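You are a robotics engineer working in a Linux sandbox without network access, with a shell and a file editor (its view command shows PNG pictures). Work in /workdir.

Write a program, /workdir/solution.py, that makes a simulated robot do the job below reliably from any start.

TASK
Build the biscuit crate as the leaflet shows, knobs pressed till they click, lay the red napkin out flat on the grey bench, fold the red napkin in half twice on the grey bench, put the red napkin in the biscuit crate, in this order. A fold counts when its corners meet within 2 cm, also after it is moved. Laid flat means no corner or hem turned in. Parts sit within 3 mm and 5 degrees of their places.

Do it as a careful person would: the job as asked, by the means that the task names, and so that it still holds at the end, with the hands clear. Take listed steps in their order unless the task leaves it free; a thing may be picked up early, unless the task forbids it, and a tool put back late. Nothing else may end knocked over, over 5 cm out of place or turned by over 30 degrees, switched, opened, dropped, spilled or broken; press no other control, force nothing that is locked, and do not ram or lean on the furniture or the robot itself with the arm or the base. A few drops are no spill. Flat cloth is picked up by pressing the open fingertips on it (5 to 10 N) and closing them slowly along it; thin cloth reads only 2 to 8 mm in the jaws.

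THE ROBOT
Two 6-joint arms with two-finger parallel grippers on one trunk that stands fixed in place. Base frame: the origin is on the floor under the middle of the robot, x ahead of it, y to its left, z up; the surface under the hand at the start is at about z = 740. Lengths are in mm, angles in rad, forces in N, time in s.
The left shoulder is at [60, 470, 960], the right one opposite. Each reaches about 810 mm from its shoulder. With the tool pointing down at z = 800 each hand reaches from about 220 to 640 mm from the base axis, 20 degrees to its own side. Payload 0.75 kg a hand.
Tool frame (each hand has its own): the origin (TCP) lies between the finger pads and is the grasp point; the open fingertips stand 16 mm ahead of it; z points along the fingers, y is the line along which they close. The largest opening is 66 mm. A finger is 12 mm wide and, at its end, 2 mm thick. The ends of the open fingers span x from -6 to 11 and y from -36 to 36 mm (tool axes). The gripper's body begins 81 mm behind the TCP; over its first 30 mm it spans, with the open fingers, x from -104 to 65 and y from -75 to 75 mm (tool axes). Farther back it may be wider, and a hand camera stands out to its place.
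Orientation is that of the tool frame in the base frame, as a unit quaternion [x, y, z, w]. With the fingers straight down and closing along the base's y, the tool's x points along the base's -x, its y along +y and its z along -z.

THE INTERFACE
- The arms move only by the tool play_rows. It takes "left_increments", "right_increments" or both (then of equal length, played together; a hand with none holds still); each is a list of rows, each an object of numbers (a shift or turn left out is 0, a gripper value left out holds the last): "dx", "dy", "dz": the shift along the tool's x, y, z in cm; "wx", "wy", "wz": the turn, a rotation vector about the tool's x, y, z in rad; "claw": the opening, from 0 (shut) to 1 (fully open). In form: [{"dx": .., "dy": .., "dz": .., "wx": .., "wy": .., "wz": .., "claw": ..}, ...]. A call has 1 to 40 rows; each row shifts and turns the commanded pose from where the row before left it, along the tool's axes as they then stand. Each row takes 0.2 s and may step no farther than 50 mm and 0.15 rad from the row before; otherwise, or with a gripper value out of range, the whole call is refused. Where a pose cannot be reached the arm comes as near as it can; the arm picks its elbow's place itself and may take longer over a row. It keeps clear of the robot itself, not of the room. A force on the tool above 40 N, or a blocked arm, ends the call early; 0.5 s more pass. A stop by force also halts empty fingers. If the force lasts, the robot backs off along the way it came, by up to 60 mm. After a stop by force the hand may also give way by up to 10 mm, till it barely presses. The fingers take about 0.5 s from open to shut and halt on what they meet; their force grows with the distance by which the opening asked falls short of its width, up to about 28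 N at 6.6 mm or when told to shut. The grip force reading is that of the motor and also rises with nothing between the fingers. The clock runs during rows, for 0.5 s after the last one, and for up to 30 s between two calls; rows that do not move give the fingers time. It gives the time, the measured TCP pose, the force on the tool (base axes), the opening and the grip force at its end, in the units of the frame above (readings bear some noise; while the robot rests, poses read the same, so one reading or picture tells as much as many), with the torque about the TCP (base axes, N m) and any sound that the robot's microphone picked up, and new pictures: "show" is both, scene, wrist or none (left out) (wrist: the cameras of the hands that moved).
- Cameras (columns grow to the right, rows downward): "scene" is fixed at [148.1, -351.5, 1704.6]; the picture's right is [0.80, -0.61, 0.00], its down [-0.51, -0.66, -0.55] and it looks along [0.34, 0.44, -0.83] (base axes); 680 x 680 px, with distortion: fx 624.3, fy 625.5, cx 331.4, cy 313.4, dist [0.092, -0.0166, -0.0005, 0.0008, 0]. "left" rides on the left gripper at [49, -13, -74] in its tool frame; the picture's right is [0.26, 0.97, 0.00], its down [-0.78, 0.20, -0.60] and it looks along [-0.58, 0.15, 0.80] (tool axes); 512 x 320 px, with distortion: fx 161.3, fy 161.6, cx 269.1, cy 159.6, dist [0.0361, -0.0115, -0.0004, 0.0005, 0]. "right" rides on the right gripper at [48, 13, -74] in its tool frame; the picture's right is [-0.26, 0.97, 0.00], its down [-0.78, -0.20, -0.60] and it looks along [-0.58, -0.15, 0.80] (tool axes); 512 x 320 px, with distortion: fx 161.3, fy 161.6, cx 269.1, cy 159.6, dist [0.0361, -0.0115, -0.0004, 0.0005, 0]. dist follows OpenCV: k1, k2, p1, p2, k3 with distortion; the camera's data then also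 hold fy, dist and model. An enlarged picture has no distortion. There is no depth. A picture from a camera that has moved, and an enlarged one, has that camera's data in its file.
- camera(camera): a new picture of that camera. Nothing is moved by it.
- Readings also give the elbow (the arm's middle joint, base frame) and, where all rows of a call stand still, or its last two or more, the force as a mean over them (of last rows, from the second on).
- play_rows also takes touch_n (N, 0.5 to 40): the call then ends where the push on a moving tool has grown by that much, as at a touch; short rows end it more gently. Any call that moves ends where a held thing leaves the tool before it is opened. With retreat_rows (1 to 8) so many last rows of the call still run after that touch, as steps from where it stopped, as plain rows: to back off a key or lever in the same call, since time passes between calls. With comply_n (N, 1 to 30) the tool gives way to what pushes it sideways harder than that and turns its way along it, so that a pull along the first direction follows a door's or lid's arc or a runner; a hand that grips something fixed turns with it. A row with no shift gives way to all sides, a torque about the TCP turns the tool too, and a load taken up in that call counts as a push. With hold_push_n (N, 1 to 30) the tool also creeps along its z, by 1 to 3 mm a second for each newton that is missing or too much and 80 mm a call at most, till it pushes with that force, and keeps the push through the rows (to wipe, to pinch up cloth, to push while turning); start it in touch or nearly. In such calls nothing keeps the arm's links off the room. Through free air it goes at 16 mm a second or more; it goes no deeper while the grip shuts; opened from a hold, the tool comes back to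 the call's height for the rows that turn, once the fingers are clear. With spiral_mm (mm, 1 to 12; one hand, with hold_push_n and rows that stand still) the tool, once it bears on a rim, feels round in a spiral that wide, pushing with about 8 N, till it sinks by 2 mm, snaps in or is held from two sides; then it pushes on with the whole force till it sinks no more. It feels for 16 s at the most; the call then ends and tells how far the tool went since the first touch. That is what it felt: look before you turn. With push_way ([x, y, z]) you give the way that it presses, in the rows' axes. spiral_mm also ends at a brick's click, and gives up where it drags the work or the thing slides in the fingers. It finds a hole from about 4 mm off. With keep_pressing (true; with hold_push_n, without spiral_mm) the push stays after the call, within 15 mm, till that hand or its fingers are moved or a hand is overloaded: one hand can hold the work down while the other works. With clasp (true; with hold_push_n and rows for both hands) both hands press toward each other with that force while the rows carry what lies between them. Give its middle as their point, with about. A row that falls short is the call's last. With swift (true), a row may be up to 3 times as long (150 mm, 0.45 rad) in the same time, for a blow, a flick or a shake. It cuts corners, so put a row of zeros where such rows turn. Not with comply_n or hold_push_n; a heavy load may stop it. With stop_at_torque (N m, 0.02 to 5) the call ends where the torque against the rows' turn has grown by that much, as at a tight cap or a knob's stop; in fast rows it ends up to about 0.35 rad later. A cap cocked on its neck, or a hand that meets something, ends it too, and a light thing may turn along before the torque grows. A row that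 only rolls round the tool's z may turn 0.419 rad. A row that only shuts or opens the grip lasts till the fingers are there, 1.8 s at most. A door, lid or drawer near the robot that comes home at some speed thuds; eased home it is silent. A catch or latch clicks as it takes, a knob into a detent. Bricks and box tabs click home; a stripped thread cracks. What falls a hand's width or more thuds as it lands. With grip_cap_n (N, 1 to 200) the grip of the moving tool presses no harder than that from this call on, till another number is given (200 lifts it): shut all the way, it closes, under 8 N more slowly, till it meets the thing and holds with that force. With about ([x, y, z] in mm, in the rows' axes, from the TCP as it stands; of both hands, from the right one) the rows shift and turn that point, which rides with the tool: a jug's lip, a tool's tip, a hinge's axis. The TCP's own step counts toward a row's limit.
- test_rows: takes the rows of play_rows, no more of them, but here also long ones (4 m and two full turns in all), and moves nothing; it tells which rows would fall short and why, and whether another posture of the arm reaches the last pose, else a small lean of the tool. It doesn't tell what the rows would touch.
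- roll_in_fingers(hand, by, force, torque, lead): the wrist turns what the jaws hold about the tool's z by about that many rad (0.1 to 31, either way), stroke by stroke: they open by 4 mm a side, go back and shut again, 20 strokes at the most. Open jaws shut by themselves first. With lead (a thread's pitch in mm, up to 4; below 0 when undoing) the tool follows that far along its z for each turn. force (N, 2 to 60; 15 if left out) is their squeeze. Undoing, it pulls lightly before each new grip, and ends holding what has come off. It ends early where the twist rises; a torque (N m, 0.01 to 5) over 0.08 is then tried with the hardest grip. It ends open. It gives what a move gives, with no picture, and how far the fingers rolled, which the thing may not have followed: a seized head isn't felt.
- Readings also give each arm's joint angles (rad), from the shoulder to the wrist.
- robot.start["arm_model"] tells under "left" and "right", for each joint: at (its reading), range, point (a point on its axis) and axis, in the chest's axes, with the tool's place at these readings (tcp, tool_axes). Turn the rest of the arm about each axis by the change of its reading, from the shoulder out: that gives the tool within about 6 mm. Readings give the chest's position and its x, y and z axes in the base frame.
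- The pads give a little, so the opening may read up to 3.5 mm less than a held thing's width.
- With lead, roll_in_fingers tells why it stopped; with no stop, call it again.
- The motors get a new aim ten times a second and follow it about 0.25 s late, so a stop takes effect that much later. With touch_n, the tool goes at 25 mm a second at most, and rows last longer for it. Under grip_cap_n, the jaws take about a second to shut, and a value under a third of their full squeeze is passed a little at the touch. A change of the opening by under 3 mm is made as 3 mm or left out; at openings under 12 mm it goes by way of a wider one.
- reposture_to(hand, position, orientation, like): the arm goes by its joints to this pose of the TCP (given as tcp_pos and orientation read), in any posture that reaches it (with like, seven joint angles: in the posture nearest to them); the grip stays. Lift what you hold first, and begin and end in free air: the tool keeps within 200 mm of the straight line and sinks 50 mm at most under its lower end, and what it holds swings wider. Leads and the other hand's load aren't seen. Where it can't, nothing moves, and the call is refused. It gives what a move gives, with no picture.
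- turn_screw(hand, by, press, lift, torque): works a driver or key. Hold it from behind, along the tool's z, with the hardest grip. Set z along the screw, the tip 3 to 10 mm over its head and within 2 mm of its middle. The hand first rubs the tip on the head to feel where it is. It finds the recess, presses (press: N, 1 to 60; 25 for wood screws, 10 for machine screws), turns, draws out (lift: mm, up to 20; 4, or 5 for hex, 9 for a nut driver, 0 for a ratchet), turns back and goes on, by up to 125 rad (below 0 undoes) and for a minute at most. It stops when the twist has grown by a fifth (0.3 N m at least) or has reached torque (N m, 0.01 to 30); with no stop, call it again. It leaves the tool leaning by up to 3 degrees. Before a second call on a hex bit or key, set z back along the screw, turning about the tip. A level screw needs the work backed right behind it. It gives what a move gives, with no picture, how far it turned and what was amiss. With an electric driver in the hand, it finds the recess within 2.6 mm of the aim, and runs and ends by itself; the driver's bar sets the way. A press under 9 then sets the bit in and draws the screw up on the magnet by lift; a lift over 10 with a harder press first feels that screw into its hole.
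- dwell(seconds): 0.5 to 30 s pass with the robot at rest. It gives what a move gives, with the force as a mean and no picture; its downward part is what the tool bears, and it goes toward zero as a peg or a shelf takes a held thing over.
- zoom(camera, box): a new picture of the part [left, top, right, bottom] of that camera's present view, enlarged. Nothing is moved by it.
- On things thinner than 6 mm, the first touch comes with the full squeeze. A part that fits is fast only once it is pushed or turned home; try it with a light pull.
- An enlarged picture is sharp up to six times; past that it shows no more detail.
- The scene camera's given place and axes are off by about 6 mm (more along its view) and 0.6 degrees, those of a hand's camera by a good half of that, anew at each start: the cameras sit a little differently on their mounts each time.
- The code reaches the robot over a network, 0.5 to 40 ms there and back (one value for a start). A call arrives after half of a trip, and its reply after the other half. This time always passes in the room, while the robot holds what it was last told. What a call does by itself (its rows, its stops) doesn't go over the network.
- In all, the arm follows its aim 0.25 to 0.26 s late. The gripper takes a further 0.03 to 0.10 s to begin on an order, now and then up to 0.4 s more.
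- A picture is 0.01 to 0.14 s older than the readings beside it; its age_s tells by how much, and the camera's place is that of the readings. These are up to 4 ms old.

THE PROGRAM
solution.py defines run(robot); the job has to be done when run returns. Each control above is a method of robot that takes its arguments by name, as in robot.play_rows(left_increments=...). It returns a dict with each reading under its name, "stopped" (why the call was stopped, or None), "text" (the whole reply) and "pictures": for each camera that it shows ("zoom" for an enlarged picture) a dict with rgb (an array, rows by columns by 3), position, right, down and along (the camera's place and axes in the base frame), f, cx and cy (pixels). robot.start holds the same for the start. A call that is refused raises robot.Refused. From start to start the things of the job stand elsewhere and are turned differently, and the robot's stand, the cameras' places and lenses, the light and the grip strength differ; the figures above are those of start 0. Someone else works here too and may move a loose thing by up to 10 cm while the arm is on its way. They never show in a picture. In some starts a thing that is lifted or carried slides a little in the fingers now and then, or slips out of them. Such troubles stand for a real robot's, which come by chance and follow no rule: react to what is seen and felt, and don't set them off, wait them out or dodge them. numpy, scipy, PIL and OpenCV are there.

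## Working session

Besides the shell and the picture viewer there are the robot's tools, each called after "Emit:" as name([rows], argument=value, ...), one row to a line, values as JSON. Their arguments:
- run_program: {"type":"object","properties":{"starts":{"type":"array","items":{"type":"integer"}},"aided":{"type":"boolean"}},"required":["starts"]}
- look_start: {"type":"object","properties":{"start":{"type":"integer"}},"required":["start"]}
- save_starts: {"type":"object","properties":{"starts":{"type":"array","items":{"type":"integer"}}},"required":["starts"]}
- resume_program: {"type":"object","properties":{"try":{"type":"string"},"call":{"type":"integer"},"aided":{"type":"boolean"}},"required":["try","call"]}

Start 0 reads:
clock: 0.0
left_tcp_pos: [346.5, 299.9, 1085.1]
left_orientation: [0.0, 1.0, 0.003, -0.004]
left_wrist_force: [0.5, 0.0, -0.2]
left_torque: [-0.02, 0.01, 0.0]
left_width: 66.0
left_grasp_force: 0.1
left_joint angles: [0.536, -0.079, 0.0, 1.578, 0.0, 1.653, 0.534]
left_elbow: [90.8, 452.1, 1264.2]
right_tcp_pos: [346.3, -73.9, 1001.0]
right_orientation: [0.0, 1.0, -0.005, -0.003]
right_wrist_force: [0.2, -0.9, -0.5]
right_torque: [0.0, 0.01, 0.0]
right_width: 66.0
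right_grasp_force: 0.1
right_joint angles: [0.946, 0.48, 0.0, 1.084, -0.002, 1.59, 0.944]
right_elbow: [171.9, -315.1, 1199.2]
chest position: [0.0, 0.2, 959.9]
chest axes: [[1.0, 0.0, 0.0], [0.0, 1.0, 0.0], [0.0, 0.0, 1.0]]
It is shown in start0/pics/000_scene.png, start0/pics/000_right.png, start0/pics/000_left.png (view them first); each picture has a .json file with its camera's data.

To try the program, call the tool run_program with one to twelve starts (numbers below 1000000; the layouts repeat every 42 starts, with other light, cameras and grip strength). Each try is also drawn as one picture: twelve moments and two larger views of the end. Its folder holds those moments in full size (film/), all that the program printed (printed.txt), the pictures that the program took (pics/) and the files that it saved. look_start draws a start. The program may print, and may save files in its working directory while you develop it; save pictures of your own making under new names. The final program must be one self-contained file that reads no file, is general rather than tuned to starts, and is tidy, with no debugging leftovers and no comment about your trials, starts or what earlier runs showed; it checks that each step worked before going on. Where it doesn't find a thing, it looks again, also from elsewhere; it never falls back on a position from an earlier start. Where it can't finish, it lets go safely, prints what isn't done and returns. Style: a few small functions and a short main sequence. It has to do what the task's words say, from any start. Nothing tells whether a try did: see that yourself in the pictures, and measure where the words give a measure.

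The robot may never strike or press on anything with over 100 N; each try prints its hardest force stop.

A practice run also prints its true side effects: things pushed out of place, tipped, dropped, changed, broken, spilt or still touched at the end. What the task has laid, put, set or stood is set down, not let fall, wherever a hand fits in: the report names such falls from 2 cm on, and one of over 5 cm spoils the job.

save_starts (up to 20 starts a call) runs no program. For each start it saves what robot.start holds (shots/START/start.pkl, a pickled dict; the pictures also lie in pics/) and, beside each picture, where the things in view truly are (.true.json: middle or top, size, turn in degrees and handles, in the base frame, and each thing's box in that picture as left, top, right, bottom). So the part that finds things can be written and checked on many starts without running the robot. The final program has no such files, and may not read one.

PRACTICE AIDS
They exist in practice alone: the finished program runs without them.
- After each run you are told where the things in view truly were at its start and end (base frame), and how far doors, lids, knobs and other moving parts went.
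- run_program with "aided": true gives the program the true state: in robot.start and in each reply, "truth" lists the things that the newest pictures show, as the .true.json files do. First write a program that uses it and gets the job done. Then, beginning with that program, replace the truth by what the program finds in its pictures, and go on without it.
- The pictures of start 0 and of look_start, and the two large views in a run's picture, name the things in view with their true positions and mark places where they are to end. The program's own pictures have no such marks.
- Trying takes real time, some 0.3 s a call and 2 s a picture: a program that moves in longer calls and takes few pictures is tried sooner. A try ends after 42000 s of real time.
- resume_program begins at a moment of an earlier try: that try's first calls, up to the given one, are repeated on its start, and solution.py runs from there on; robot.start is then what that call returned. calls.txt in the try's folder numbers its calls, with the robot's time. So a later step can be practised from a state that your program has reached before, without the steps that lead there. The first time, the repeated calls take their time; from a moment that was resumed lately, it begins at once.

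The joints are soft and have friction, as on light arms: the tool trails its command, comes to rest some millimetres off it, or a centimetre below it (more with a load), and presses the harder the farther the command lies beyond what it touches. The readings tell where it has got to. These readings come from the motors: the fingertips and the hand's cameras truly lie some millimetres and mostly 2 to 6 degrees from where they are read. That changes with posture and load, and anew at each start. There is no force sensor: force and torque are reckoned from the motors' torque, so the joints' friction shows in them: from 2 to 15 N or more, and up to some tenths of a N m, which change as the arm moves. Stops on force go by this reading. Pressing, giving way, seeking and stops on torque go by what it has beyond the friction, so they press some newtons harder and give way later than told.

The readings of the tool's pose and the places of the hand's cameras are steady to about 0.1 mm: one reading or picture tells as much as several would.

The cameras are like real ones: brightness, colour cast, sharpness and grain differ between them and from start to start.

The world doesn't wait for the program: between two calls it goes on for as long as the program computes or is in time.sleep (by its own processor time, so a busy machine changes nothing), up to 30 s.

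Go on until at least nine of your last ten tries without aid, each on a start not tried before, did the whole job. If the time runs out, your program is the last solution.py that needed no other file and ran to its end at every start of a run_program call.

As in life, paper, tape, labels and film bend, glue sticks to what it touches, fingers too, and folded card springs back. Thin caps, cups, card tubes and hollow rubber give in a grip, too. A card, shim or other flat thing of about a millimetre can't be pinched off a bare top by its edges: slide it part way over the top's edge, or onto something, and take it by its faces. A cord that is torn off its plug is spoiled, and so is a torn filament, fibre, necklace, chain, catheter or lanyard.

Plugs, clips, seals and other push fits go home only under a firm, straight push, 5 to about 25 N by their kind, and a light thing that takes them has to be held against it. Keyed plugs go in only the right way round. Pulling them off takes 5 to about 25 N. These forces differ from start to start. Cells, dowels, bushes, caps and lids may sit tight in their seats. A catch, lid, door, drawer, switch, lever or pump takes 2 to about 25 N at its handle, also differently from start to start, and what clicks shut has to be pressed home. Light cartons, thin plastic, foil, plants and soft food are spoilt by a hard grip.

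```bash
cd /workdir; ls -laR . | head -50; cat start0/pics/*.json; nproc; free -g; python3 -V; pip list 2>/dev/null
```

```text
.:
total 16
drwxr-xr-x  4 agent agent 4096 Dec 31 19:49 .
drwxr-xr-x 22 root  root  4096 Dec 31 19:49 ..
drwxr-xr-x  2 agent agent 4096 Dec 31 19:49 pics
drwxr-xr-x  3 agent agent 4096 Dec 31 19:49 start0

./pics:
total 8
drwxr-xr-x 2 agent agent 4096 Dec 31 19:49 .
drwxr-xr-x 4 agent agent 4096 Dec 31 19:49 ..

./start0:
total 12
drwxr-xr-x 3 agent agent 4096 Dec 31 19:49 .
drwxr-xr-x 4 agent agent 4096 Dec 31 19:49 ..
drwxr-xr-x 2 agent agent 4096 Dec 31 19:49 pics

./start0/pics:
total 1136
drwxr-xr-x 2 agent agent   4096 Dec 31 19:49 .
drwxr-xr-x 3 agent agent   4096 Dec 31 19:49 ..
-rw-r--r-- 1 agent agent    273 Jan  1  1970 000_left.json
-rw-r--r-- 1 agent agent 256291 Jan  1  1970 000_left.png
-rw-r--r-- 1 agent agent    275 Jan  1  1970 000_right.json
-rw-r--r-- 1 agent agent 214359 Jan  1  1970 000_right.png
-rw-r--r-- 1 agent agent    274 Jan  1  1970 000_scene.json
-rw-r--r-- 1 agent agent 663700 Jan  1  1970 000_scene.png
{"position": [298.7, 286.6, 1158.7], "right": [-0.2566, 0.9665, 0.0071], "down": [0.781, 0.203, 0.5906], "along": [0.5694, 0.1571, -0.8069], "f": 161.3, "cx": 269.1, "cy": 159.6, "fy": 161.6, "dist": [0.0361, -0.0115, -0.0004, 0.0005, 0], "model": "radial", "age_s": 0.041}{"position": [298.5, -60.0, 1074.3], "right": [0.2542, 0.967, -0.013], "down": [0.7797, -0.1969, 0.5944], "along": [0.5723, -0.1612, -0.8041], "f": 161.3, "cx": 269.1, "cy": 159.6, "fy": 161.6, "dist": [0.0361, -0.0115, -0.0004, 0.0005, 0], "model": "radial", "age_s": 0.031}{"position": [148.1, -351.5, 1704.6], "right": [0.795, -0.6066, 0.0], "down": [-0.5052, -0.6621, -0.5536], "along": [0.3358, 0.4401, -0.8328], "f": 624.3, "cx": 331.4, "cy": 313.4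, "fy": 625.5, "dist": [0.092, -0.0166, -0.0005, 0.0008, 0], "model": "radial", "age_s": 0.079}2
               total        used        free      shared  buff/cache   available
Mem:               3           0           3           0           0           3
Swap:              0           0           0
Python 3.13.15
```

View /workdir/start0/pics/000_scene.png

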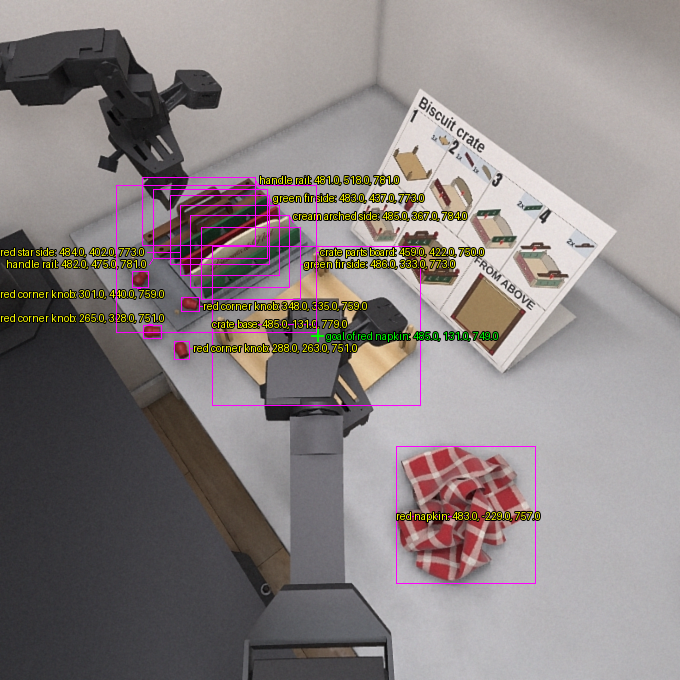

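View /workdir/start0/pics/000_right.png

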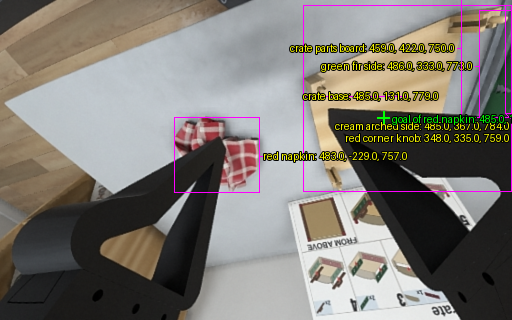

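View /workdir/start0/pics/000_left.png

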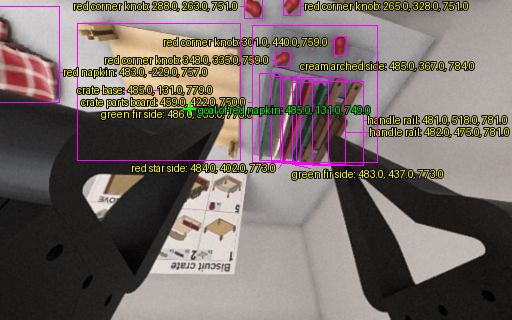

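Emit:
save_starts(starts=[0,1,2,3,4,5,6,7,8,9,10,11,12,13,14,15,16,17,18,19])

```text
shots/0: start.pkl, pics/000_scene.true.json, pics/000_right.true.json, pics/000_left.true.json
shots/1: start.pkl, pics/000_scene.true.json, pics/000_right.true.json, pics/000_left.true.json
shots/2: start.pkl, pics/000_scene.true.json, pics/000_right.true.json, pics/000_left.true.json
shots/3: start.pkl, pics/000_scene.true.json, pics/000_right.true.json, pics/000_left.true.json
shots/4: start.pkl, pics/000_scene.true.json, pics/000_right.true.json, pics/000_left.true.json
shots/5: start.pkl, pics/000_scene.true.json, pics/000_right.true.json, pics/000_left.true.json
shots/6: start.pkl, pics/000_scene.true.json, pics/000_right.true.json, pics/000_left.true.json
shots/7: start.pkl, pics/000_scene.true.json, pics/000_right.true.json, pics/000_left.true.json
shots/8: start.pkl, pics/000_scene.true.json, pics/000_right.true.json, pics/000_left.true.json
shots/9: start.pkl, pics/000_scene.true.json, pics/000_right.true.json, pics/000_left.true.json
shots/10: start.pkl, pics/000_scene.true.json, pics/000_right.true.json, pics/000_left.true.json
shots/11: start.pkl, pics/000_scene.true.json, pics/000_right.true.json, pics/000_left.true.json
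shots/12: start.pkl, pics/000_scene.true.json, pics/000_right.true.json, pics/000_left.true.json
shots/13: start.pkl, pics/000_scene.true.json, pics/000_right.true.json, pics/000_left.true.json
shots/14: start.pkl, pics/000_scene.true.json, pics/000_right.true.json, pics/000_left.true.json
shots/15: start.pkl, pics/000_scene.true.json, pics/000_right.true.json, pics/000_left.true.json
shots/16: start.pkl, pics/000_scene.true.json, pics/000_right.true.json, pics/000_left.true.json
shots/17: start.pkl, pics/000_scene.true.json, pics/000_right.true.json, pics/000_left.true.json
shots/18: start.pkl, pics/000_scene.true.json, pics/000_right.true.json, pics/000_left.true.json
shots/19: start.pkl, pics/000_scene.true.json, pics/000_right.true.json, pics/000_left.true.json
```

```bash
cd /workdir; ls; ls shots/0 shots/0/pics; cat shots/0/pics/*scene*.true.json; python3 -c "
import numpy, scipy, cv2, PIL; print(numpy.__version__, scipy.__version__, cv2.__version__, PIL.__version__)
import pickle
d=pickle.load(open('shots/0/start.pkl','rb'))
for k,v in d.items():
    if k!='pictures': print(k, v)
print({k:list(v.keys()) for k,v in d['pictures'].items()})
"; python3 -c "import matplotlib" 
```

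```text
pics
shots
start0
shots/0:
pics
start.pkl

shots/0/pics:
000_left.json
000_left.png
000_left.true.json
000_right.json
000_right.png
000_right.true.json
000_scene.json
000_scene.png
000_scene.true.json
{"time_s": 0.0, "things": [{"name": "crate base", "centre": [485.0, 131.0, 779.0], "size": [252.0, 252.0, 78.0], "yaw": -85.0, "tilt": 0, "foot_top_z": [740.0, 818.0], "box": [212, 246, 420, 405]}, {"name": "green fir side", "centre": [483.0, 437.0, 773.0], "size": [218.0, 6.0, 50.0], "yaw": 2.0, "tilt": 0, "foot_top_z": [748.0, 798.0], "box": [170, 195, 269, 264]}, {"name": "red star side", "centre": [484.0, 402.0, 773.0], "size": [218.0, 6.0, 50.0], "yaw": 2.0, "tilt": 0, "foot_top_z": [748.0, 798.0], "box": [180, 205, 279, 275]}, {"name": "cream arched side", "centre": [485.0, 367.0, 784.0], "size": [218.0, 6.0, 72.0], "yaw": 2.0, "tilt": 0, "foot_top_z": [748.0, 820.0], "box": [190, 215, 289, 287]}, {"name": "green fir side", "centre": [486.0, 333.0, 773.0], "size": [218.0, 6.0, 50.0], "yaw": 2.0, "tilt": 0, "foot_top_z": [748.0, 798.0], "box": [201, 227, 300, 299]}, {"name": "handle rail", "centre": [481.0, 518.0, 781.0], "size": [252.0, 22.0, 42.0], "yaw": 2.0, "tilt": 0, "foot_top_z": [760.0, 802.0], "box": [142, 177, 255, 245]}, {"name": "handle rail", "centre": [482.0, 475.0, 781.0], "size": [252.0, 22.0, 42.0], "yaw": 2.0, "tilt": 0, "foot_top_z": [760.0, 802.0], "box": [153, 189, 267, 258]}, {"name": "red corner knob", "centre": [265.0, 328.0, 751.0], "size": [22.0, 22.0, 28.0], "yaw": 56.0, "tilt": 82, "foot_top_z": [736.0, 766.0], "box": [143, 325, 161, 338]}, {"name": "red corner knob", "centre": [301.0, 440.0, 759.0], "size": [22.0, 22.0, 28.0], "yaw": 31.0, "tilt": 85, "foot_top_z": [747.0, 771.0], "box": [132, 271, 148, 287]}, {"name": "red corner knob",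 "centre": [288.0, 263.0, 751.0], "size": [22.0, 22.0, 28.0], "yaw": -155.0, "tilt": 82, "foot_top_z": [736.0, 766.0], "box": [174, 341, 189, 359]}, {"name": "red corner knob", "centre": [348.0, 335.0, 759.0], "size": [22.0, 22.0, 28.0], "yaw": -107.0, "tilt": 82, "foot_top_z": [744.0, 774.0], "box": [181, 297, 199, 311]}, {"name": "red napkin", "centre": [483.0, -229.0, 757.0], "corners": [[393.0, -285.0, 749.0], [572.0, -304.0, 741.0], [598.0, -208.0, 741.0], [464.0, -126.0, 741.0]], "top_z": 796.0, "own_corners": [[441.0, -255.0, 740.0], [388.0, -229.0, 757.0], [434.0, -199.0, 771.0], [572.0, -304.0, 741.0]], "lies_open": 0.25, "box": [396, 446, 535, 583]}, {"name": "grey bench", "top": [645.0, 30.0, 740.0], "size": [1204.0, 780.0], "yaw": 90.0}, {"name": "biscuit crate", "top": [485.0, 131.0, 749.0], "size": [208.0, 208.0], "yaw": -85.0}, {"name": "crate parts board", "centre": [459.0, 422.0, 750.0], "size": [225.0, 320.0, 20.0], "yaw": -88.0, "tilt": 0, "foot_top_z": [740.0, 760.0], "box": [116, 185, 316, 332]}]}2.3.5 1.16.1 4.12.0 12.3.0
stopped None
text clock: 0.0
left_tcp_pos: [346.5, 299.9, 1085.1]
left_orientation: [0.0, 1.0, 0.003, -0.004]
left_wrist_force: [0.5, 0.0, -0.2]
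left_torque: [-0.02, 0.01, 0.0]
left_width: 66.0
left_grasp_force: 0.1
left_joint angles: [0.536, -0.079, 0.0, 1.578, 0.0, 1.653, 0.534]
left_elbow: [90.8, 452.1, 1264.2]
right_tcp_pos: [346.3, -73.9, 1001.0]
right_orientation: [0.0, 1.0, -0.005, -0.003]
right_wrist_force: [0.2, -0.9, -0.5]
right_torque: [0.0, 0.01, 0.0]
right_width: 66.0
right_grasp_force: 0.1
right_joint angles: [0.946, 0.48, 0.0, 1.084, -0.002, 1.59, 0.944]
right_elbow: [171.9, -315.1, 1199.2]
chest position: [0.0, 0.2, 959.9]
chest axes: [[1.0, 0.0, 0.0], [0.0, 1.0, 0.0], [0.0, 0.0, 1.0]]
clock 0.0
left_tcp_pos [346.5, 299.9, 1085.1]
left_orientation [0.0, 1.0, 0.003, -0.004]
left_wrist_force [0.5, 0.0, -0.2]
left_torque [-0.02, 0.01, 0.0]
left_width 66.0
left_grasp_force 0.1
left_joint angles [0.536, -0.079, 0.0, 1.578, 0.0, 1.653, 0.534]
left_elbow [90.8, 452.1, 1264.2]
right_tcp_pos [346.3, -73.9, 1001.0]
right_orientation [0.0, 1.0, -0.005, -0.003]
right_wrist_force [0.2, -0.9, -0.5]
right_torque [0.0, 0.01, 0.0]
right_width 66.0
right_grasp_force 0.1
right_joint angles [0.946, 0.48, 0.0, 1.084, -0.002, 1.59, 0.944]
right_elbow [171.9, -315.1, 1199.2]
chest position [0.0, 0.2, 959.9]
chest axes [[1.0, 0.0, 0.0], [0.0, 1.0, 0.0], [0.0, 0.0, 1.0]]
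arm_model {'left': {'at': [0.53564, -0.07784, 0.0, 1.57848, -0.00017, 1.6523, 0.53425], 'range': [[-3.05433, 3.05433], [-1.81514, 1.22173], [0.0, 0.0], [0.03491, 3.10669], [-3.05433, 3.05433], [-1.8326, 2.19911], [-3.05433, 3.05433]], 'point': [[60.0, 470.0, -48.0], [60.0, 470.0, 0.0], [60.0, 470.0, 0.0], [91.0, 451.6, 303.7], [262.6, 349.8, 317.7], [348.4, 298.9, 324.8], [347.3, 299.5, 220.0]], 'axis': [[0.0, 0.0, -1.0], [0.5104, 0.8599, 0.0], [0.0, 0.0, 0.0], [0.5104, 0.8599, 0.0], [-0.8578, 0.5091, -0.0701], [0.5104, 0.86, 0.0001], [0.0097, -0.0059, 0.9999]], 'slides': [False, False, False, False, False, False, False], 'tcp': [346.5, 300.0, 125.0], 'tool_axes': [[-1.0, 0.0005, 0.0089], [0.0005, 1.0, 0.0059], [-0.0089, 0.0059, -0.9999]]}, 'right': {'at': [0.94597, 0.47997, 0.0, 1.0842, -0.00122, 1.59034, 0.94457], 'range': [[-3.05433, 3.05433], [-1.81514, 1.22173], [0.0, 0.0], [0.03491, 3.10669], [-3.05433, 3.05433], [-1.8326, 2.19911], [-3.05433, 3.05433]], 'point': [[60.0, -470.0, -48.1], [60.0, -470.0, 0.0], [60.0, -470.0, 0.0], [172.0, -314.8, 238.6], [289.0, -152.6, 239.9], [347.5, -71.5, 240.6], [346.8, -72.7, 135.8]], 'axis': [[0.0, 0.0, 1.0], [-0.811, 0.585, 0.0], [0.0, 0.0, 0.0], [-0.811, 0.585, 0.0], [0.585, 0.811, 0.0066], [-0.811, 0.585, -0.0013], [-0.0066, -0.0113, -0.9999]], 'slides': [False, False, False, False, False, False, False], 'tcp': [346.2, -73.8, 40.8], 'tool_axes': [[-1.0, -0.0005, 0.0058], [-0.0005, 0.9999, -0.0113], [-0.0058, -0.0113, -0.9999]]}}
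{'scene': ['position', 'right', 'down', 'along', 'f', 'cx', 'cy', 'fy', 'dist', 'model', 'age_s', 'rgb'], 'right': ['position', 'right', 'down', 'along', 'f', 'cx', 'cy', 'fy', 'dist', 'model', 'age_s', 'rgb'], 'left': ['position', 'right', 'down', 'along', 'f', 'cx', 'cy', 'fy', 'dist', 'model', 'age_s', 'rgb']}Traceback (most recent call last):
  File "<string>", line 1, in <module>
    import matplotlib
ModuleNotFoundError: No module named 'matplotlib'
```

```bash
cd /workdir; mkdir -p tmp; cat > montage.py <<'E'
import sys
from PIL import Image, ImageDraw
def montage(files,out,cols,scale=1.0,labels=None):
    ims=[Image.open(f).convert('RGB') if isinstance(f,str) else Image.fromarray(f) for f in files]
    ims=[i.resize((int(i.width*scale),int(i.height*scale)),Image.LANCZOS) for i in ims]
    w=max(i.width for i in ims);h=max(i.height for i in ims)
    rows=(len(ims)+cols-1)//cols
    M=Image.new('RGB',(w*cols,h*rows))
    d=ImageDraw.Draw(M)
    for k,i in enumerate(ims):
        M.paste(i,((k%cols)*w,(k//cols)*h))
        lab=labels[k] if labels else (files[k][-30:] if isinstance(files[k],str) else str(k))
        d.text(((k%cols)*w+3,(k//cols)*h+3),lab,fill=(255,255,0))
    M.save(out)
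if __name__=='__main__':
    montage(sys.argv[4:],sys.argv[1],int(sys.argv[2]),float(sys.argv[3]))
E
python3 montage.py tmp/m1.png 3 0.85 shots/{0,1,2,3,4,5}/pics/000_scene.png
python3 montage.py tmp/m2.png 3 0.85 shots/{6,7,8,9,10,11}/pics/000_scene.png
python3 - <<'E'
import json
for s in range(20):
    t=json.load(open(f'shots/{s}/pics/000_scene.true.json'))
    c=json.load(open(f'shots/{s}/pics/000_scene.json'))
    print('---',s,c['position'],c['f'])
    for x in t['things']:
        if 'side' in x['name'] or 'rail' in x['name']: print('   ',x['name'],x['centre'],x['size'],x['yaw'],x['tilt'])
        else: print('   ',x['name'],x.get('centre',x.get('top')),x.get('size'),x.get('yaw'),x.get('tilt'),x.get('lies_open',''))
    if s>5:break
E
```

```text
--- 0 [148.1, -351.5, 1704.6] 624.3
    crate base [485.0, 131.0, 779.0] [252.0, 252.0, 78.0] -85.0 0 
    green fir side [483.0, 437.0, 773.0] [218.0, 6.0, 50.0] 2.0 0
    red star side [484.0, 402.0, 773.0] [218.0, 6.0, 50.0] 2.0 0
    cream arched side [485.0, 367.0, 784.0] [218.0, 6.0, 72.0] 2.0 0
    green fir side [486.0, 333.0, 773.0] [218.0, 6.0, 50.0] 2.0 0
    handle rail [481.0, 518.0, 781.0] [252.0, 22.0, 42.0] 2.0 0
    handle rail [482.0, 475.0, 781.0] [252.0, 22.0, 42.0] 2.0 0
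    red corner knob [265.0, 328.0, 751.0] [22.0, 22.0, 28.0] 56.0 82 
    red corner knob [301.0, 440.0, 759.0] [22.0, 22.0, 28.0] 31.0 85 
    red corner knob [288.0, 263.0, 751.0] [22.0, 22.0, 28.0] -155.0 82 
    red corner knob [348.0, 335.0, 759.0] [22.0, 22.0, 28.0] -107.0 82 
    red napkin [483.0, -229.0, 757.0] None None None 0.25
    grey bench [645.0, 30.0, 740.0] [1204.0, 780.0] 90.0 None 
    biscuit crate [485.0, 131.0, 749.0] [208.0, 208.0] -85.0 None 
    crate parts board [459.0, 422.0, 750.0] [225.0, 320.0, 20.0] -88.0 0 
--- 1 [-354.9, -787.9, 2136.5] 964.5
    crate base [428.0, 26.0, 779.0] [252.0, 252.0, 78.0] -88.0 0 
    green fir side [484.0, 419.0, 773.0] [218.0, 6.0, 50.0] 4.0 0
    red star side [487.0, 384.0, 773.0] [218.0, 6.0, 50.0] 4.0 0
    cream arched side [490.0, 350.0, 784.0] [218.0, 6.0, 72.0] 4.0 0
    green fir side [492.0, 315.0, 773.0] [218.0, 6.0, 50.0] 4.0 0
    handle rail [478.0, 500.0, 781.0] [252.0, 22.0, 42.0] 4.0 0
    handle rail [482.0, 457.0, 781.0] [252.0, 22.0, 42.0] 4.0 0
    red corner knob [303.0, 522.0, 751.0] [22.0, 22.0, 28.0] 95.0 82 
    red corner knob [303.0, 435.0, 759.0] [22.0, 22.0, 28.0] 140.0 81 
    red corner knob [284.0, 374.0, 751.0] [22.0, 22.0, 28.0] 58.0 82 
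    red corner knob [369.0, 271.0, 752.0] [22.0, 22.0, 28.0] -51.0 104 
    red napkin [483.0, -229.0, 757.0] None None None 0.25
    grey bench [645.0, 30.0, 740.0] [1204.0, 780.0] 90.0 None 
    biscuit crate [428.0, 26.0, 749.0] [208.0, 208.0] -88.0 None 
    crate parts board [461.0, 403.0, 750.0] [225.0, 320.0, 20.0] -86.0 0 
--- 2 [-48.0, -840.9, 2260.5] 964.5
    crate base [460.0, 90.0, 779.0] [252.0, 252.0, 78.0] -100.0 0 
    green fir side [475.0, 405.0, 773.0] [218.0, 6.0, 50.0] 0.0 0
    red star side [475.0, 370.0, 773.0] [218.0, 6.0, 50.0] 0.0 0
    cream arched side [475.0, 335.0, 784.0] [218.0, 6.0, 72.0] 0.0 0
    green fir side [475.0, 300.0, 773.0] [218.0, 6.0, 50.0] 0.0 0
    handle rail [475.0, 486.0, 781.0] [252.0, 22.0, 42.0] 0.0 0
    handle rail [475.0, 443.0, 781.0] [252.0, 22.0, 42.0] 0.0 0
    red corner knob [286.0, 512.0, 751.0] [22.0, 22.0, 28.0] 104.0 82 
    red corner knob [305.0, 384.0, 759.0] [22.0, 22.0, 28.0] 51.0 82 
    red corner knob [274.0, 318.0, 751.0] [22.0, 22.0, 28.0] -160.0 81 
    red corner knob [280.0, 243.0, 751.0] [22.0, 22.0, 28.0] -152.0 82 
    red napkin [483.0, -229.0, 757.0] None None None 0.25
    grey bench [645.0, 30.0, 740.0] [1204.0, 780.0] 90.0 None 
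    biscuit crate [460.0, 90.0, 749.0] [208.0, 208.0] -100.0 None 
    crate parts board [450.0, 390.0, 750.0] [225.0, 320.0, 20.0] -90.0 0 
--- 3 [212.1, -701.8, 1920.3] 964.5
    crate base [493.0, 64.0, 779.0] [252.0, 252.0, 78.0] -78.0 0 
    green fir side [475.0, 405.0, 773.0] [218.0, 6.0, 50.0] 0.0 0
    red star side [475.0, 370.0, 773.0] [218.0, 6.0, 50.0] 0.0 0
    cream arched side [475.0, 335.0, 784.0] [218.0, 6.0, 72.0] 0.0 0
    green fir side [475.0, 300.0, 773.0] [218.0, 6.0, 50.0] 0.0 0
    handle rail [475.0, 486.0, 781.0] [252.0, 22.0, 42.0] 0.0 0
    handle rail [475.0, 443.0, 781.0] [252.0, 22.0, 42.0] 0.0 0
    red corner knob [303.0, 489.0, 759.0] [22.0, 22.0, 28.0] -78.0 82 
    red corner knob [277.0, 421.0, 752.0] [22.0, 22.0, 28.0] 149.0 100 
    red corner knob [320.0, 347.0, 759.0] [22.0, 22.0, 28.0] -102.0 82 
    red corner knob [268.0, 248.0, 750.0] [22.0, 22.0, 28.0] -119.0 84 
    red napkin [428.0, -245.0, 756.0] None None None 0.35
    grey bench [645.0, 30.0, 740.0] [1204.0, 780.0] 90.0 None 
    biscuit crate [493.0, 64.0, 749.0] [208.0, 208.0] -78.0 None 
    crate parts board [450.0, 390.0, 750.0] [225.0, 320.0, 20.0] -90.0 0 
--- 4 [245.3, -996.1, 1601.5] 964.5
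    crate base [402.0, 104.0, 779.0] [252.0, 252.0, 78.0] -93.0 0 
    green fir side [475.0, 405.0, 773.0] [218.0, 6.0, 50.0] 0.0 0
    red star side [475.0, 370.0, 773.0] [218.0, 6.0, 50.0] 0.0 0
    cream arched side [475.0, 335.0, 784.0] [218.0, 6.0, 72.0] 0.0 0
    green fir side [475.0, 300.0, 773.0] [218.0, 6.0, 50.0] 0.0 0
    handle rail [475.0, 486.0, 781.0] [252.0, 22.0, 42.0] 0.0 0
    handle rail [475.0, 443.0, 781.0] [252.0, 22.0, 42.0] 0.0 0
    red corner knob [310.0, 470.0, 762.0] [22.0, 22.0, 28.0] -90.0 0 
    red corner knob [364.0, 251.0, 751.0] [22.0, 22.0, 28.0] -106.0 81 
    red corner knob [300.0, 333.0, 759.0] [22.0, 22.0, 28.0] -122.0 82 
    red corner knob [302.0, 524.0, 751.0] [22.0, 22.0, 28.0] 61.0 81 
    red napkin [483.0, -229.0, 757.0] None None None 0.25
    grey bench [645.0, 30.0, 740.0] [1204.0, 780.0] 90.0 None 
    biscuit crate [402.0, 104.0, 749.0] [208.0, 208.0] -93.0 None 
    crate parts board [450.0, 390.0, 750.0] [225.0, 320.0, 20.0] -90.0 0 
--- 5 [-121.2, -1051.1, 2033.4] 964.5
    crate base [435.0, 98.0, 779.0] [252.0, 252.0, 78.0] -83.0 0 
    green fir side [469.0, 404.0, 773.0] [218.0, 6.0, 50.0] 3.0 0
    red star side [471.0, 369.0, 773.0] [218.0, 6.0, 50.0] 3.0 0
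    cream arched side [473.0, 334.0, 784.0] [218.0, 6.0, 72.0] 3.0 0
    green fir side [475.0, 299.0, 773.0] [218.0, 6.0, 50.0] 3.0 0
    handle rail [465.0, 485.0, 781.0] [252.0, 22.0, 42.0] 3.0 0
    handle rail [467.0, 442.0, 781.0] [252.0, 22.0, 42.0] 3.0 0
    red corner knob [309.0, 509.0, 751.0] [22.0, 22.0, 28.0] 95.0 82 
    red corner knob [305.0, 441.0, 759.0] [22.0, 22.0, 28.0] -124.0 82 
    red corner knob [259.0, 345.0, 751.0] [22.0, 22.0, 28.0] 161.0 81 
    red corner knob [330.0, 303.0, 759.0] [22.0, 22.0, 28.0] -12.0 82 
    red napkin [483.0, -229.0, 757.0] None None None 0.25
    grey bench [645.0, 30.0, 740.0] [1204.0, 780.0] 90.0 None 
    biscuit crate [435.0, 98.0, 749.0] [208.0, 208.0] -83.0 None 
    crate parts board [445.0, 387.0, 750.0] [225.0, 320.0, 20.0] -87.0 0 
    biscuit crate leaflet [765.0, 154.0, 873.0] [420.0, 193.0, 265.0] -85.0 0 
--- 6 [132.3, -642.4, 1950.5] 948.2
    crate base [427.0, 42.0, 779.0] [252.0, 252.0, 78.0] -91.0 0 
    green fir side [475.0, 405.0, 773.0] [218.0, 6.0, 50.0] 0.0 0
    red star side [475.0, 370.0, 773.0] [218.0, 6.0, 50.0] 0.0 0
    cream arched side [475.0, 335.0, 784.0] [218.0, 6.0, 72.0] 0.0 0
    green fir side [475.0, 300.0, 773.0] [218.0, 6.0, 50.0] 0.0 0
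    handle rail [475.0, 486.0, 781.0] [252.0, 22.0, 42.0] 0.0 0
    handle rail [475.0, 443.0, 781.0] [252.0, 22.0, 42.0] 0.0 0
    red corner knob [310.0, 470.0, 762.0] [22.0, 22.0, 28.0] -90.0 0 
    red corner knob [280.0, 520.0, 751.0] [22.0, 22.0, 28.0] 84.0 82 
    red corner knob [337.0, 377.0, 759.0] [22.0, 22.0, 28.0] -105.0 82 
    red corner knob [275.0, 308.0, 751.0] [22.0, 22.0, 28.0] -123.0 82 
    red napkin [483.0, -229.0, 757.0] None None None 0.25
    grey bench [645.0, 30.0, 740.0] [1204.0, 780.0] 90.0 None 
    biscuit crate [427.0, 42.0, 749.0] [208.0, 208.0] -91.0 None 
    crate parts board [450.0, 390.0, 750.0] [225.0, 320.0, 20.0] -90.0 0 
```

View /workdir/tmp/m1.png

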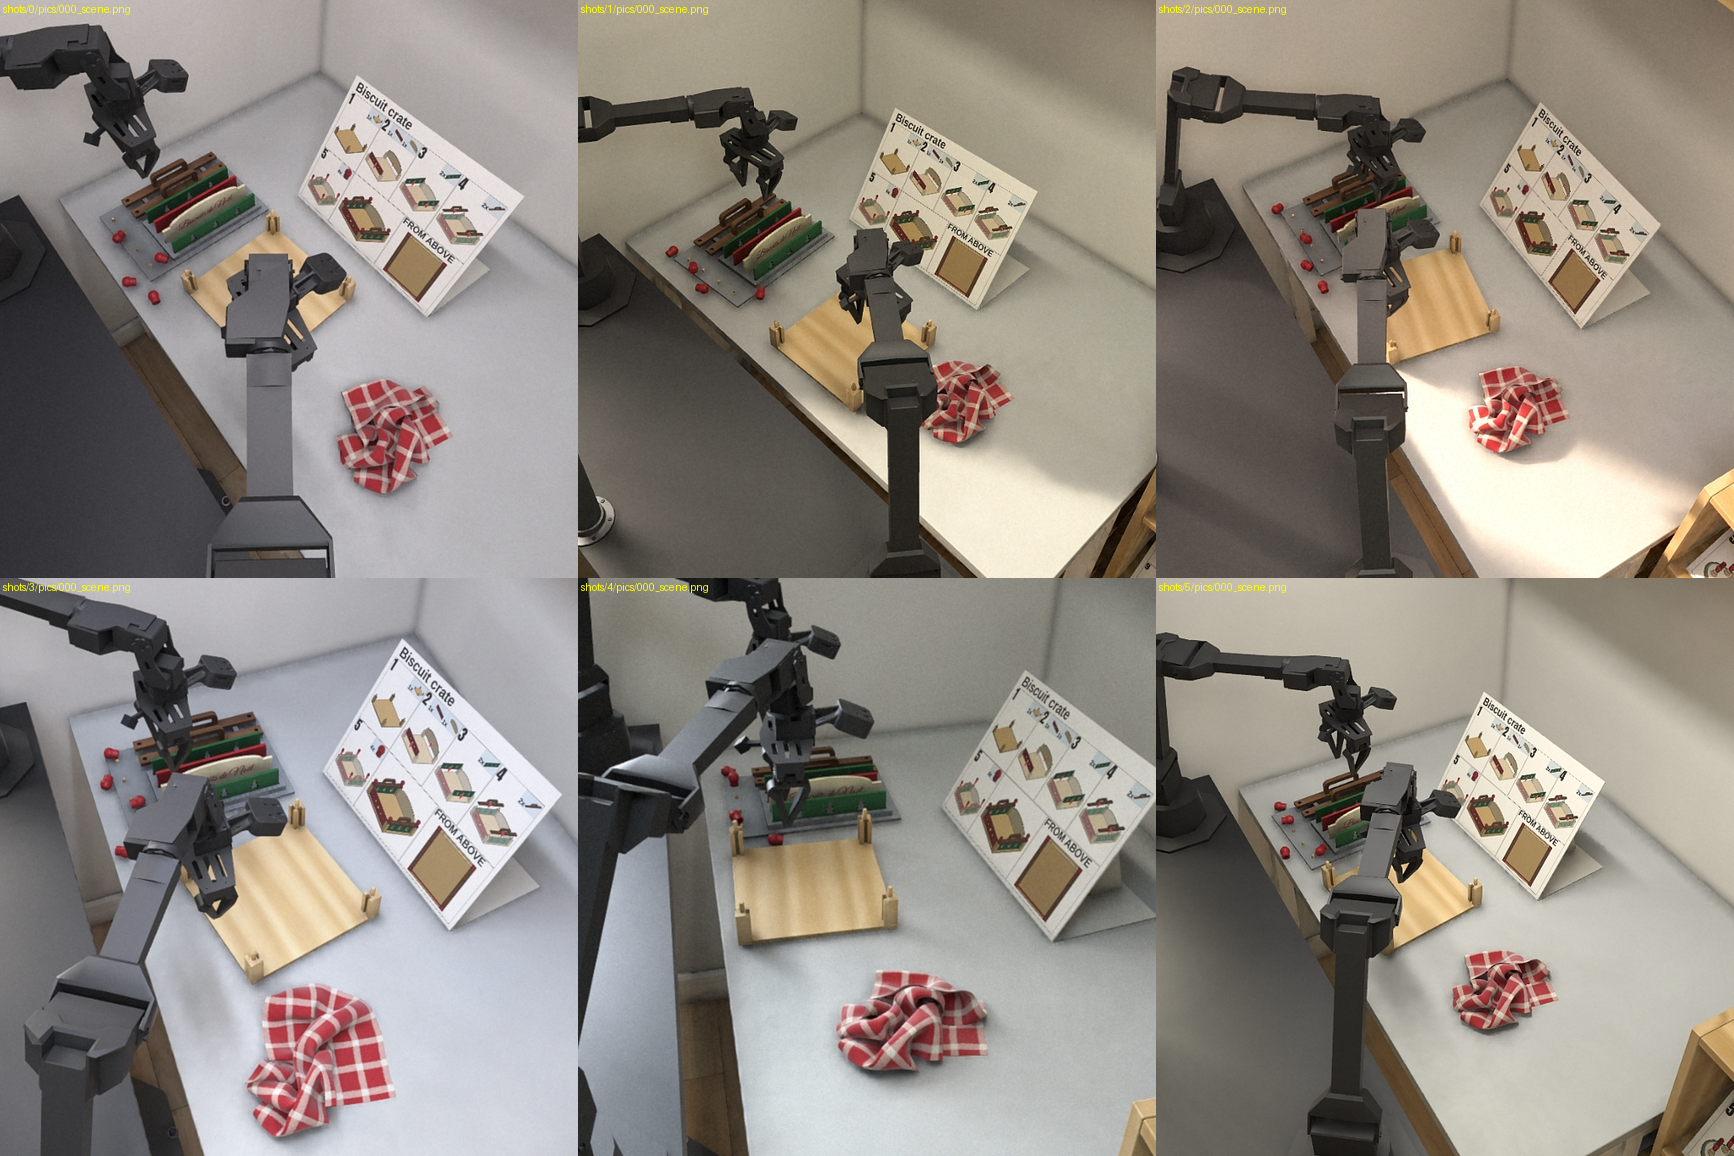

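View /workdir/tmp/m2.png

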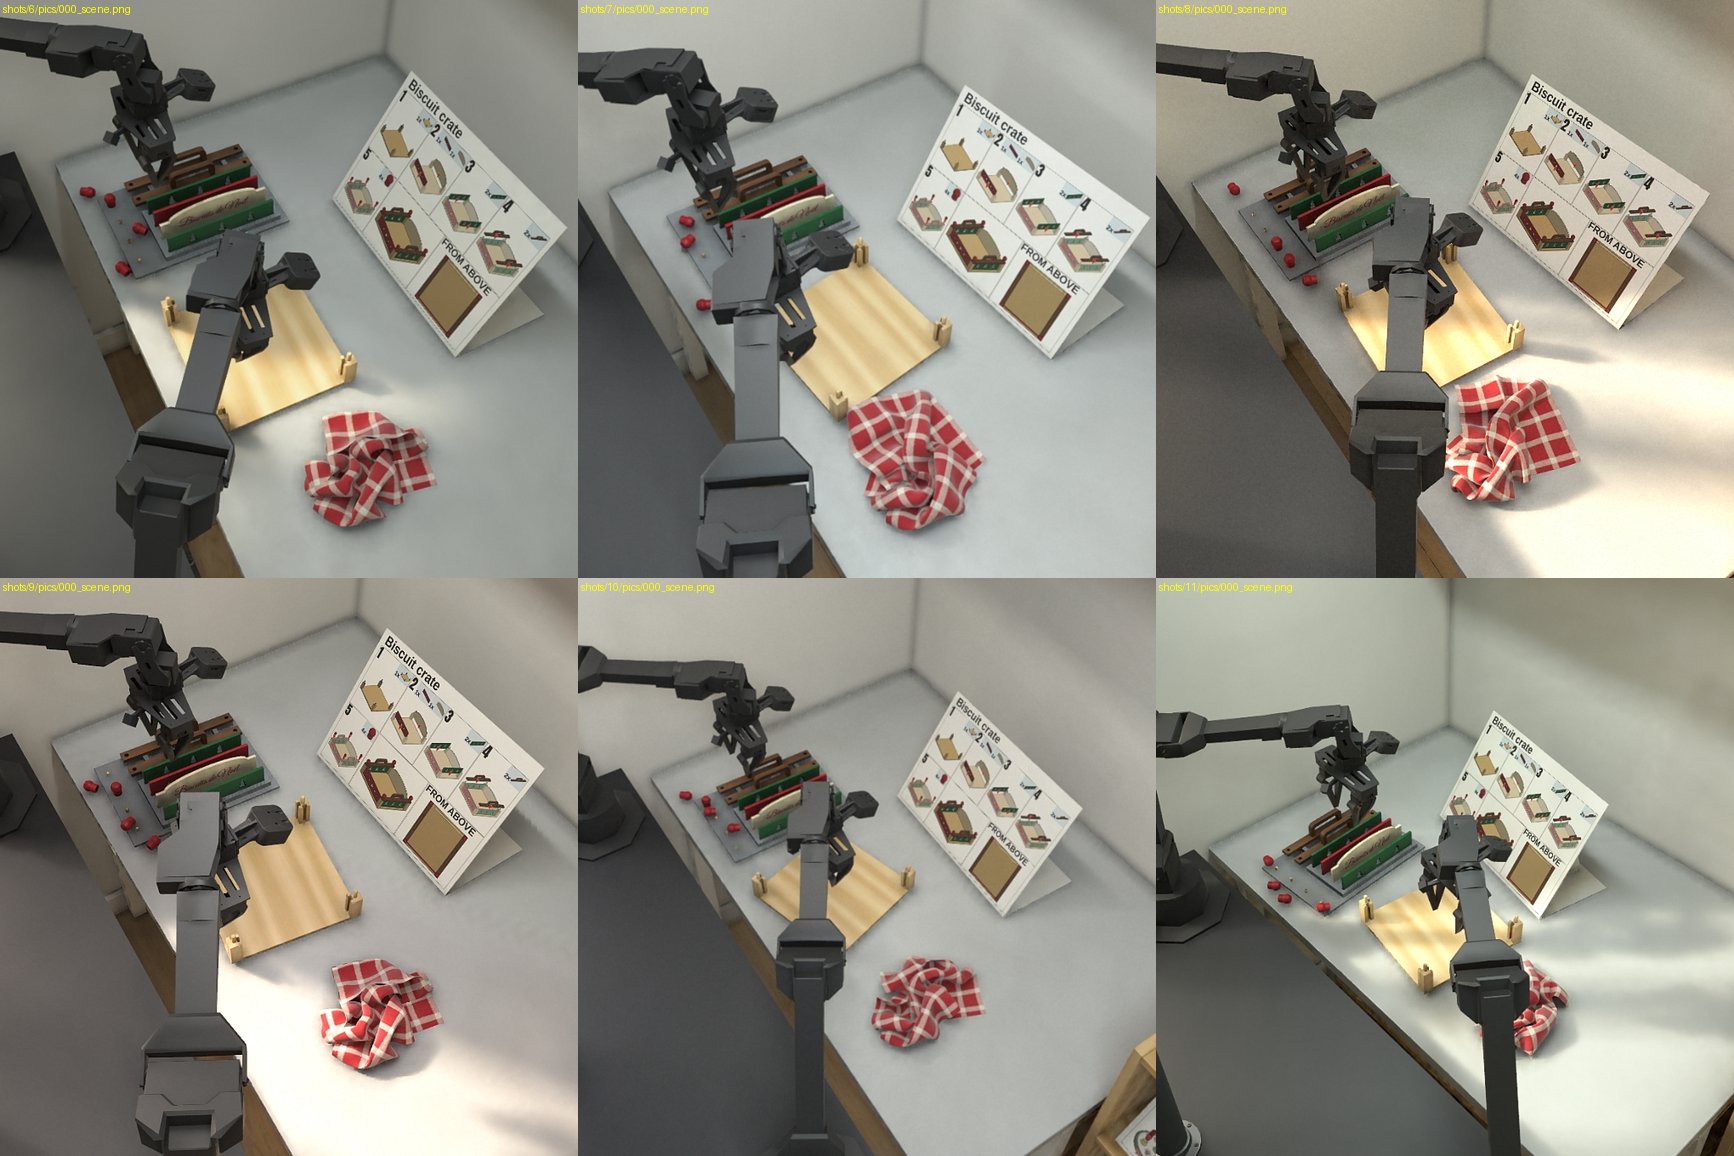

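Emit:
save_starts(starts=[20,21,22,23,24,25,26,27,28,29,30,31,32,33,34,35,36,37,38,39])

```text
shots/20: start.pkl, pics/000_scene.true.json, pics/000_right.true.json, pics/000_left.true.json
shots/21: start.pkl, pics/000_scene.true.json, pics/000_right.true.json, pics/000_left.true.json
shots/22: start.pkl, pics/000_scene.true.json, pics/000_right.true.json, pics/000_left.true.json
shots/23: start.pkl, pics/000_scene.true.json, pics/000_right.true.json, pics/000_left.true.json
shots/24: start.pkl, pics/000_scene.true.json, pics/000_right.true.json, pics/000_left.true.json
shots/25: start.pkl, pics/000_scene.true.json, pics/000_right.true.json, pics/000_left.true.json
shots/26: start.pkl, pics/000_scene.true.json, pics/000_right.true.json, pics/000_left.true.json
shots/27: start.pkl, pics/000_scene.true.json, pics/000_right.true.json, pics/000_left.true.json
shots/28: start.pkl, pics/000_scene.true.json, pics/000_right.true.json, pics/000_left.true.json
shots/29: start.pkl, pics/000_scene.true.json, pics/000_right.true.json, pics/000_left.true.json
shots/30: start.pkl, pics/000_scene.true.json, pics/000_right.true.json, pics/000_left.true.json
shots/31: start.pkl, pics/000_scene.true.json, pics/000_right.true.json, pics/000_left.true.json
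shots/32: start.pkl, pics/000_scene.true.json, pics/000_right.true.json, pics/000_left.true.json
shots/33: start.pkl, pics/000_scene.true.json, pics/000_right.true.json, pics/000_left.true.json
shots/34: start.pkl, pics/000_scene.true.json, pics/000_right.true.json, pics/000_left.true.json
shots/35: start.pkl, pics/000_scene.true.json, pics/000_right.true.json, pics/000_left.true.json
shots/36: start.pkl, pics/000_scene.true.json, pics/000_right.true.json, pics/000_left.true.json
shots/37: start.pkl, pics/000_scene.true.json, pics/000_right.true.json, pics/000_left.true.json
shots/38: start.pkl, pics/000_scene.true.json, pics/000_right.true.json, pics/000_left.true.json
shots/39: start.pkl, pics/000_scene.true.json, pics/000_right.true.json, pics/000_left.true.json
```

Emit:
save_starts(starts=[40,41,42,43,44])

```text
shots/40: start.pkl, pics/000_scene.true.json, pics/000_right.true.json, pics/000_left.true.json
shots/41: start.pkl, pics/000_scene.true.json, pics/000_right.true.json, pics/000_left.true.json
shots/42: start.pkl, pics/000_scene.true.json, pics/000_right.true.json, pics/000_left.true.json
shots/43: start.pkl, pics/000_scene.true.json, pics/000_right.true.json, pics/000_left.true.json
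shots/44: start.pkl, pics/000_scene.true.json, pics/000_right.true.json, pics/000_left.true.json
```

```bash
cd /workdir; cat > solution.py <<'E'
import numpy as np, time
def run(robot):
    t=time.time()
    for box in ([380,190,660,470],[370,230,490,350],[440,270,560,390],[500,200,620,320],[400,150,520,270],[460,160,580,280],[390,90,510,210],[430,280,590,440]):
        pass
    for box in ([370,60,680,370],[380,130,480,230],[440,150,540,250],[480,180,580,280],[530,210,630,310],[380,170,480,270],[420,210,520,310],[470,270,570,370],[60,150,330,340],[80,170,200,290],[160,160,280,280],[370,400,440,470]):
        r=robot.zoom(camera='scene',box=box)
        p=r['pictures']['zoom']; print(box,p['rgb'].shape,{k:v for k,v in p.items() if k!='rgb'}, time.time()-t)
    print(r['text'])
    print(r.keys())
    print([m for m in dir(robot) if not m.startswith('_')])
E
```

```text
(no output)
```

Emit:
run_program(starts=[7])

```text
start 7: the program ran to its end; ended at 0 s after 12 calls; force stops 0; side effects: none; picture: runs/004_start7/film.png
truly, at the start (base frame, mm): crate base middle [476.0, 62.0, 779.0], turned -84.0 degrees; green fir side middle [499.0, 402.0, 773.0], turned -1.0 degrees; red star side middle [498.0, 367.0, 773.0], turned -1.0 degrees; cream arched side middle [497.0, 332.0, 784.0], turned -1.0 degrees; green fir side middle [496.0, 297.0, 773.0], turned -1.0 degrees; handle rail middle [501.0, 483.0, 781.0], turned -1.0 degrees; handle rail middle [500.0, 440.0, 781.0], turned -1.0 degrees; red corner knob middle [361.0, 208.0, 751.0], turned -113.0 degrees; red corner knob middle [282.0, 258.0, 751.0], turned -77.0 degrees; red corner knob middle [343.0, 455.0, 759.0], turned 124.0 degrees; red corner knob middle [320.0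, 407.0, 759.0], turned 24.0 degrees; red napkin middle [425.0, -206.0, 754.0], its own corners [[397.0, -250.0, 741.0], [331.0, -202.0, 741.0], [399.0, -81.0, 747.0], [529.0, -258.0, 743.0]], 35% lying open; grey bench top [645.0, 30.0, 740.0], turned 90.0 degrees; biscuit crate top [476.0, 62.0, 749.0], turned -84.0 degrees
truly, at the end (base frame, mm): crate base middle [476.0, 62.0, 779.0], turned -84.0 degrees; green fir side middle [499.0, 402.0, 773.0], turned -1.0 degrees; red star side middle [498.0, 367.0, 773.0], turned -1.0 degrees; cream arched side middle [497.0, 332.0, 784.0], turned -1.0 degrees; green fir side middle [496.0, 297.0, 773.0], turned -1.0 degrees; handle rail middle [501.0, 483.0, 781.0], turned -1.0 degrees; handle rail middle [500.0, 440.0, 781.0], turned -1.0 degrees; red corner knob middle [361.0, 208.0, 751.0], turned -113.0 degrees; red corner knob middle [282.0, 258.0, 751.0], turned -77.0 degrees; red corner knob middle [343.0, 455.0, 759.0], turned 124.0 degrees; red corner knob middle [320.0, 407.0, 759.0], turned 24.0 degrees; red napkin middle [425.0, -206.0, 754.0], its own corners [[397.0, -250.0, 741.0], [331.0, -202.0, 741.0], [399.0, -81.0, 747.0], [529.0, -258.0, 743.0]], 35% lying open; grey bench top [645.0, 30.0, 740.0], turned 90.0 degrees; biscuit crate top [476.0, 62.0, 749.0], turned -84.0 degrees
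s': 0.12} 1.8700976371765137
[530, 210, 630, 310] (680, 680, 3) {'position': array([  56.9, -627.9, 1921.7]), 'right': array([ 0.8405, -0.5418,  0.    ]), 'down': array([-0.4214, -0.6537, -0.6285]), 'along': array([ 0.3405,  0.5283, -0.7778]), 'f': 6379.1, 'cx': -1347.4, 'cy': 702.3, 'age_s': 0.073} 2.312129020690918
[380, 170, 480, 270] (680, 680, 3) {'position': array([  56.9, -627.9, 1921.7]), 'right': array([ 0.8405, -0.5418,  0.    ]), 'down': array([-0.4214, -0.6537, -0.6285]), 'along': array([ 0.3405,  0.5283, -0.7778]), 'f': 6357.0, 'cx': -330.7, 'cy': 974.1, 'age_s': 0.083} 2.7369251251220703
[420, 210, 520, 310] (680, 680, 3) {'position': array([  56.9, -627.9, 1921.7]), 'right': array([ 0.8405, -0.5418,  0.    ]), 'down': array([-0.4214, -0.6537, -0.6285]), 'along': array([ 0.3405,  0.5283, -0.7778]), 'f': 6362.6, 'cx': -602.6, 'cy': 702.8, 'age_s': 0.103} 3.1528122425079346
[470, 270, 570, 370] (680, 680, 3) {'position': array([  56.9, -627.9, 1921.7]), 'right': array([ 0.8405, -0.5418,  0.    ]), 'down': array([-0.4214, -0.6537, -0.6285]), 'along': array([ 0.3405,  0.5283, -0.7778]), 'f': 6362.6, 'cx': -940.8, 'cy': 294.9, 'age_s': 0.057} 3.5782902240753174
[60, 150, 330, 340] (680, 680, 3) {'position': array([  56.9, -627.9, 1921.7]), 'right': array([ 0.8405, -0.5418,  0.    ]), 'down': array([-0.4214, -0.6537, -0.6285]), 'along': array([ 0.3405,  0.5283, -0.7778]), 'f': 2364.0, 'cx': 683.4, 'cy': 512.4, 'age_s': 0.067} 4.092256546020508
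[80, 170, 200, 290] (680, 680, 3) {'position': array([  56.9, -627.9, 1921.7]), 'right': array([ 0.8405, -0.5418,  0.    ]), 'down': array([-0.4214, -0.6537, -0.6285]), 'along': array([ 0.3405,  0.5283, -0.7778]), 'f': 5307.4, 'cx': 1423.9, 'cy': 811.8, 'age_s': 0.087} 4.588485240936279
[160, 160, 280, 280] (680, 680, 3) {'position': array([  56.9, -627.9, 1921.7]), 'right': array([ 0.8405, -0.5418,  0.    ]), 'down': array([-0.4214, -0.6537, -0.6285]), 'along': array([ 0.3405,  0.5283, -0.7778]), 'f': 5299.8, 'cx': 971.7, 'cy': 868.3, 'age_s': 0.117} 5.087778329849243
[370, 400, 440, 470] (680, 680, 3) {'position': array([  56.9, -627.9, 1921.7]), 'right': array([ 0.8405, -0.5418,  0.    ]), 'down': array([-0.4214, -0.6537, -0.6285]), 'along': array([ 0.3405,  0.5283, -0.7778]), 'f': 9077.0, 'cx': -374.9, 'cy': -839.4, 'age_s': 0.07} 5.554513216018677
9.74 times; it has an f, cx and cy of its own
dict_keys(['stopped', 'text', '9.74 times; it has an f, cx and cy of its own', 'pictures'])
['Refused', 'start']
```

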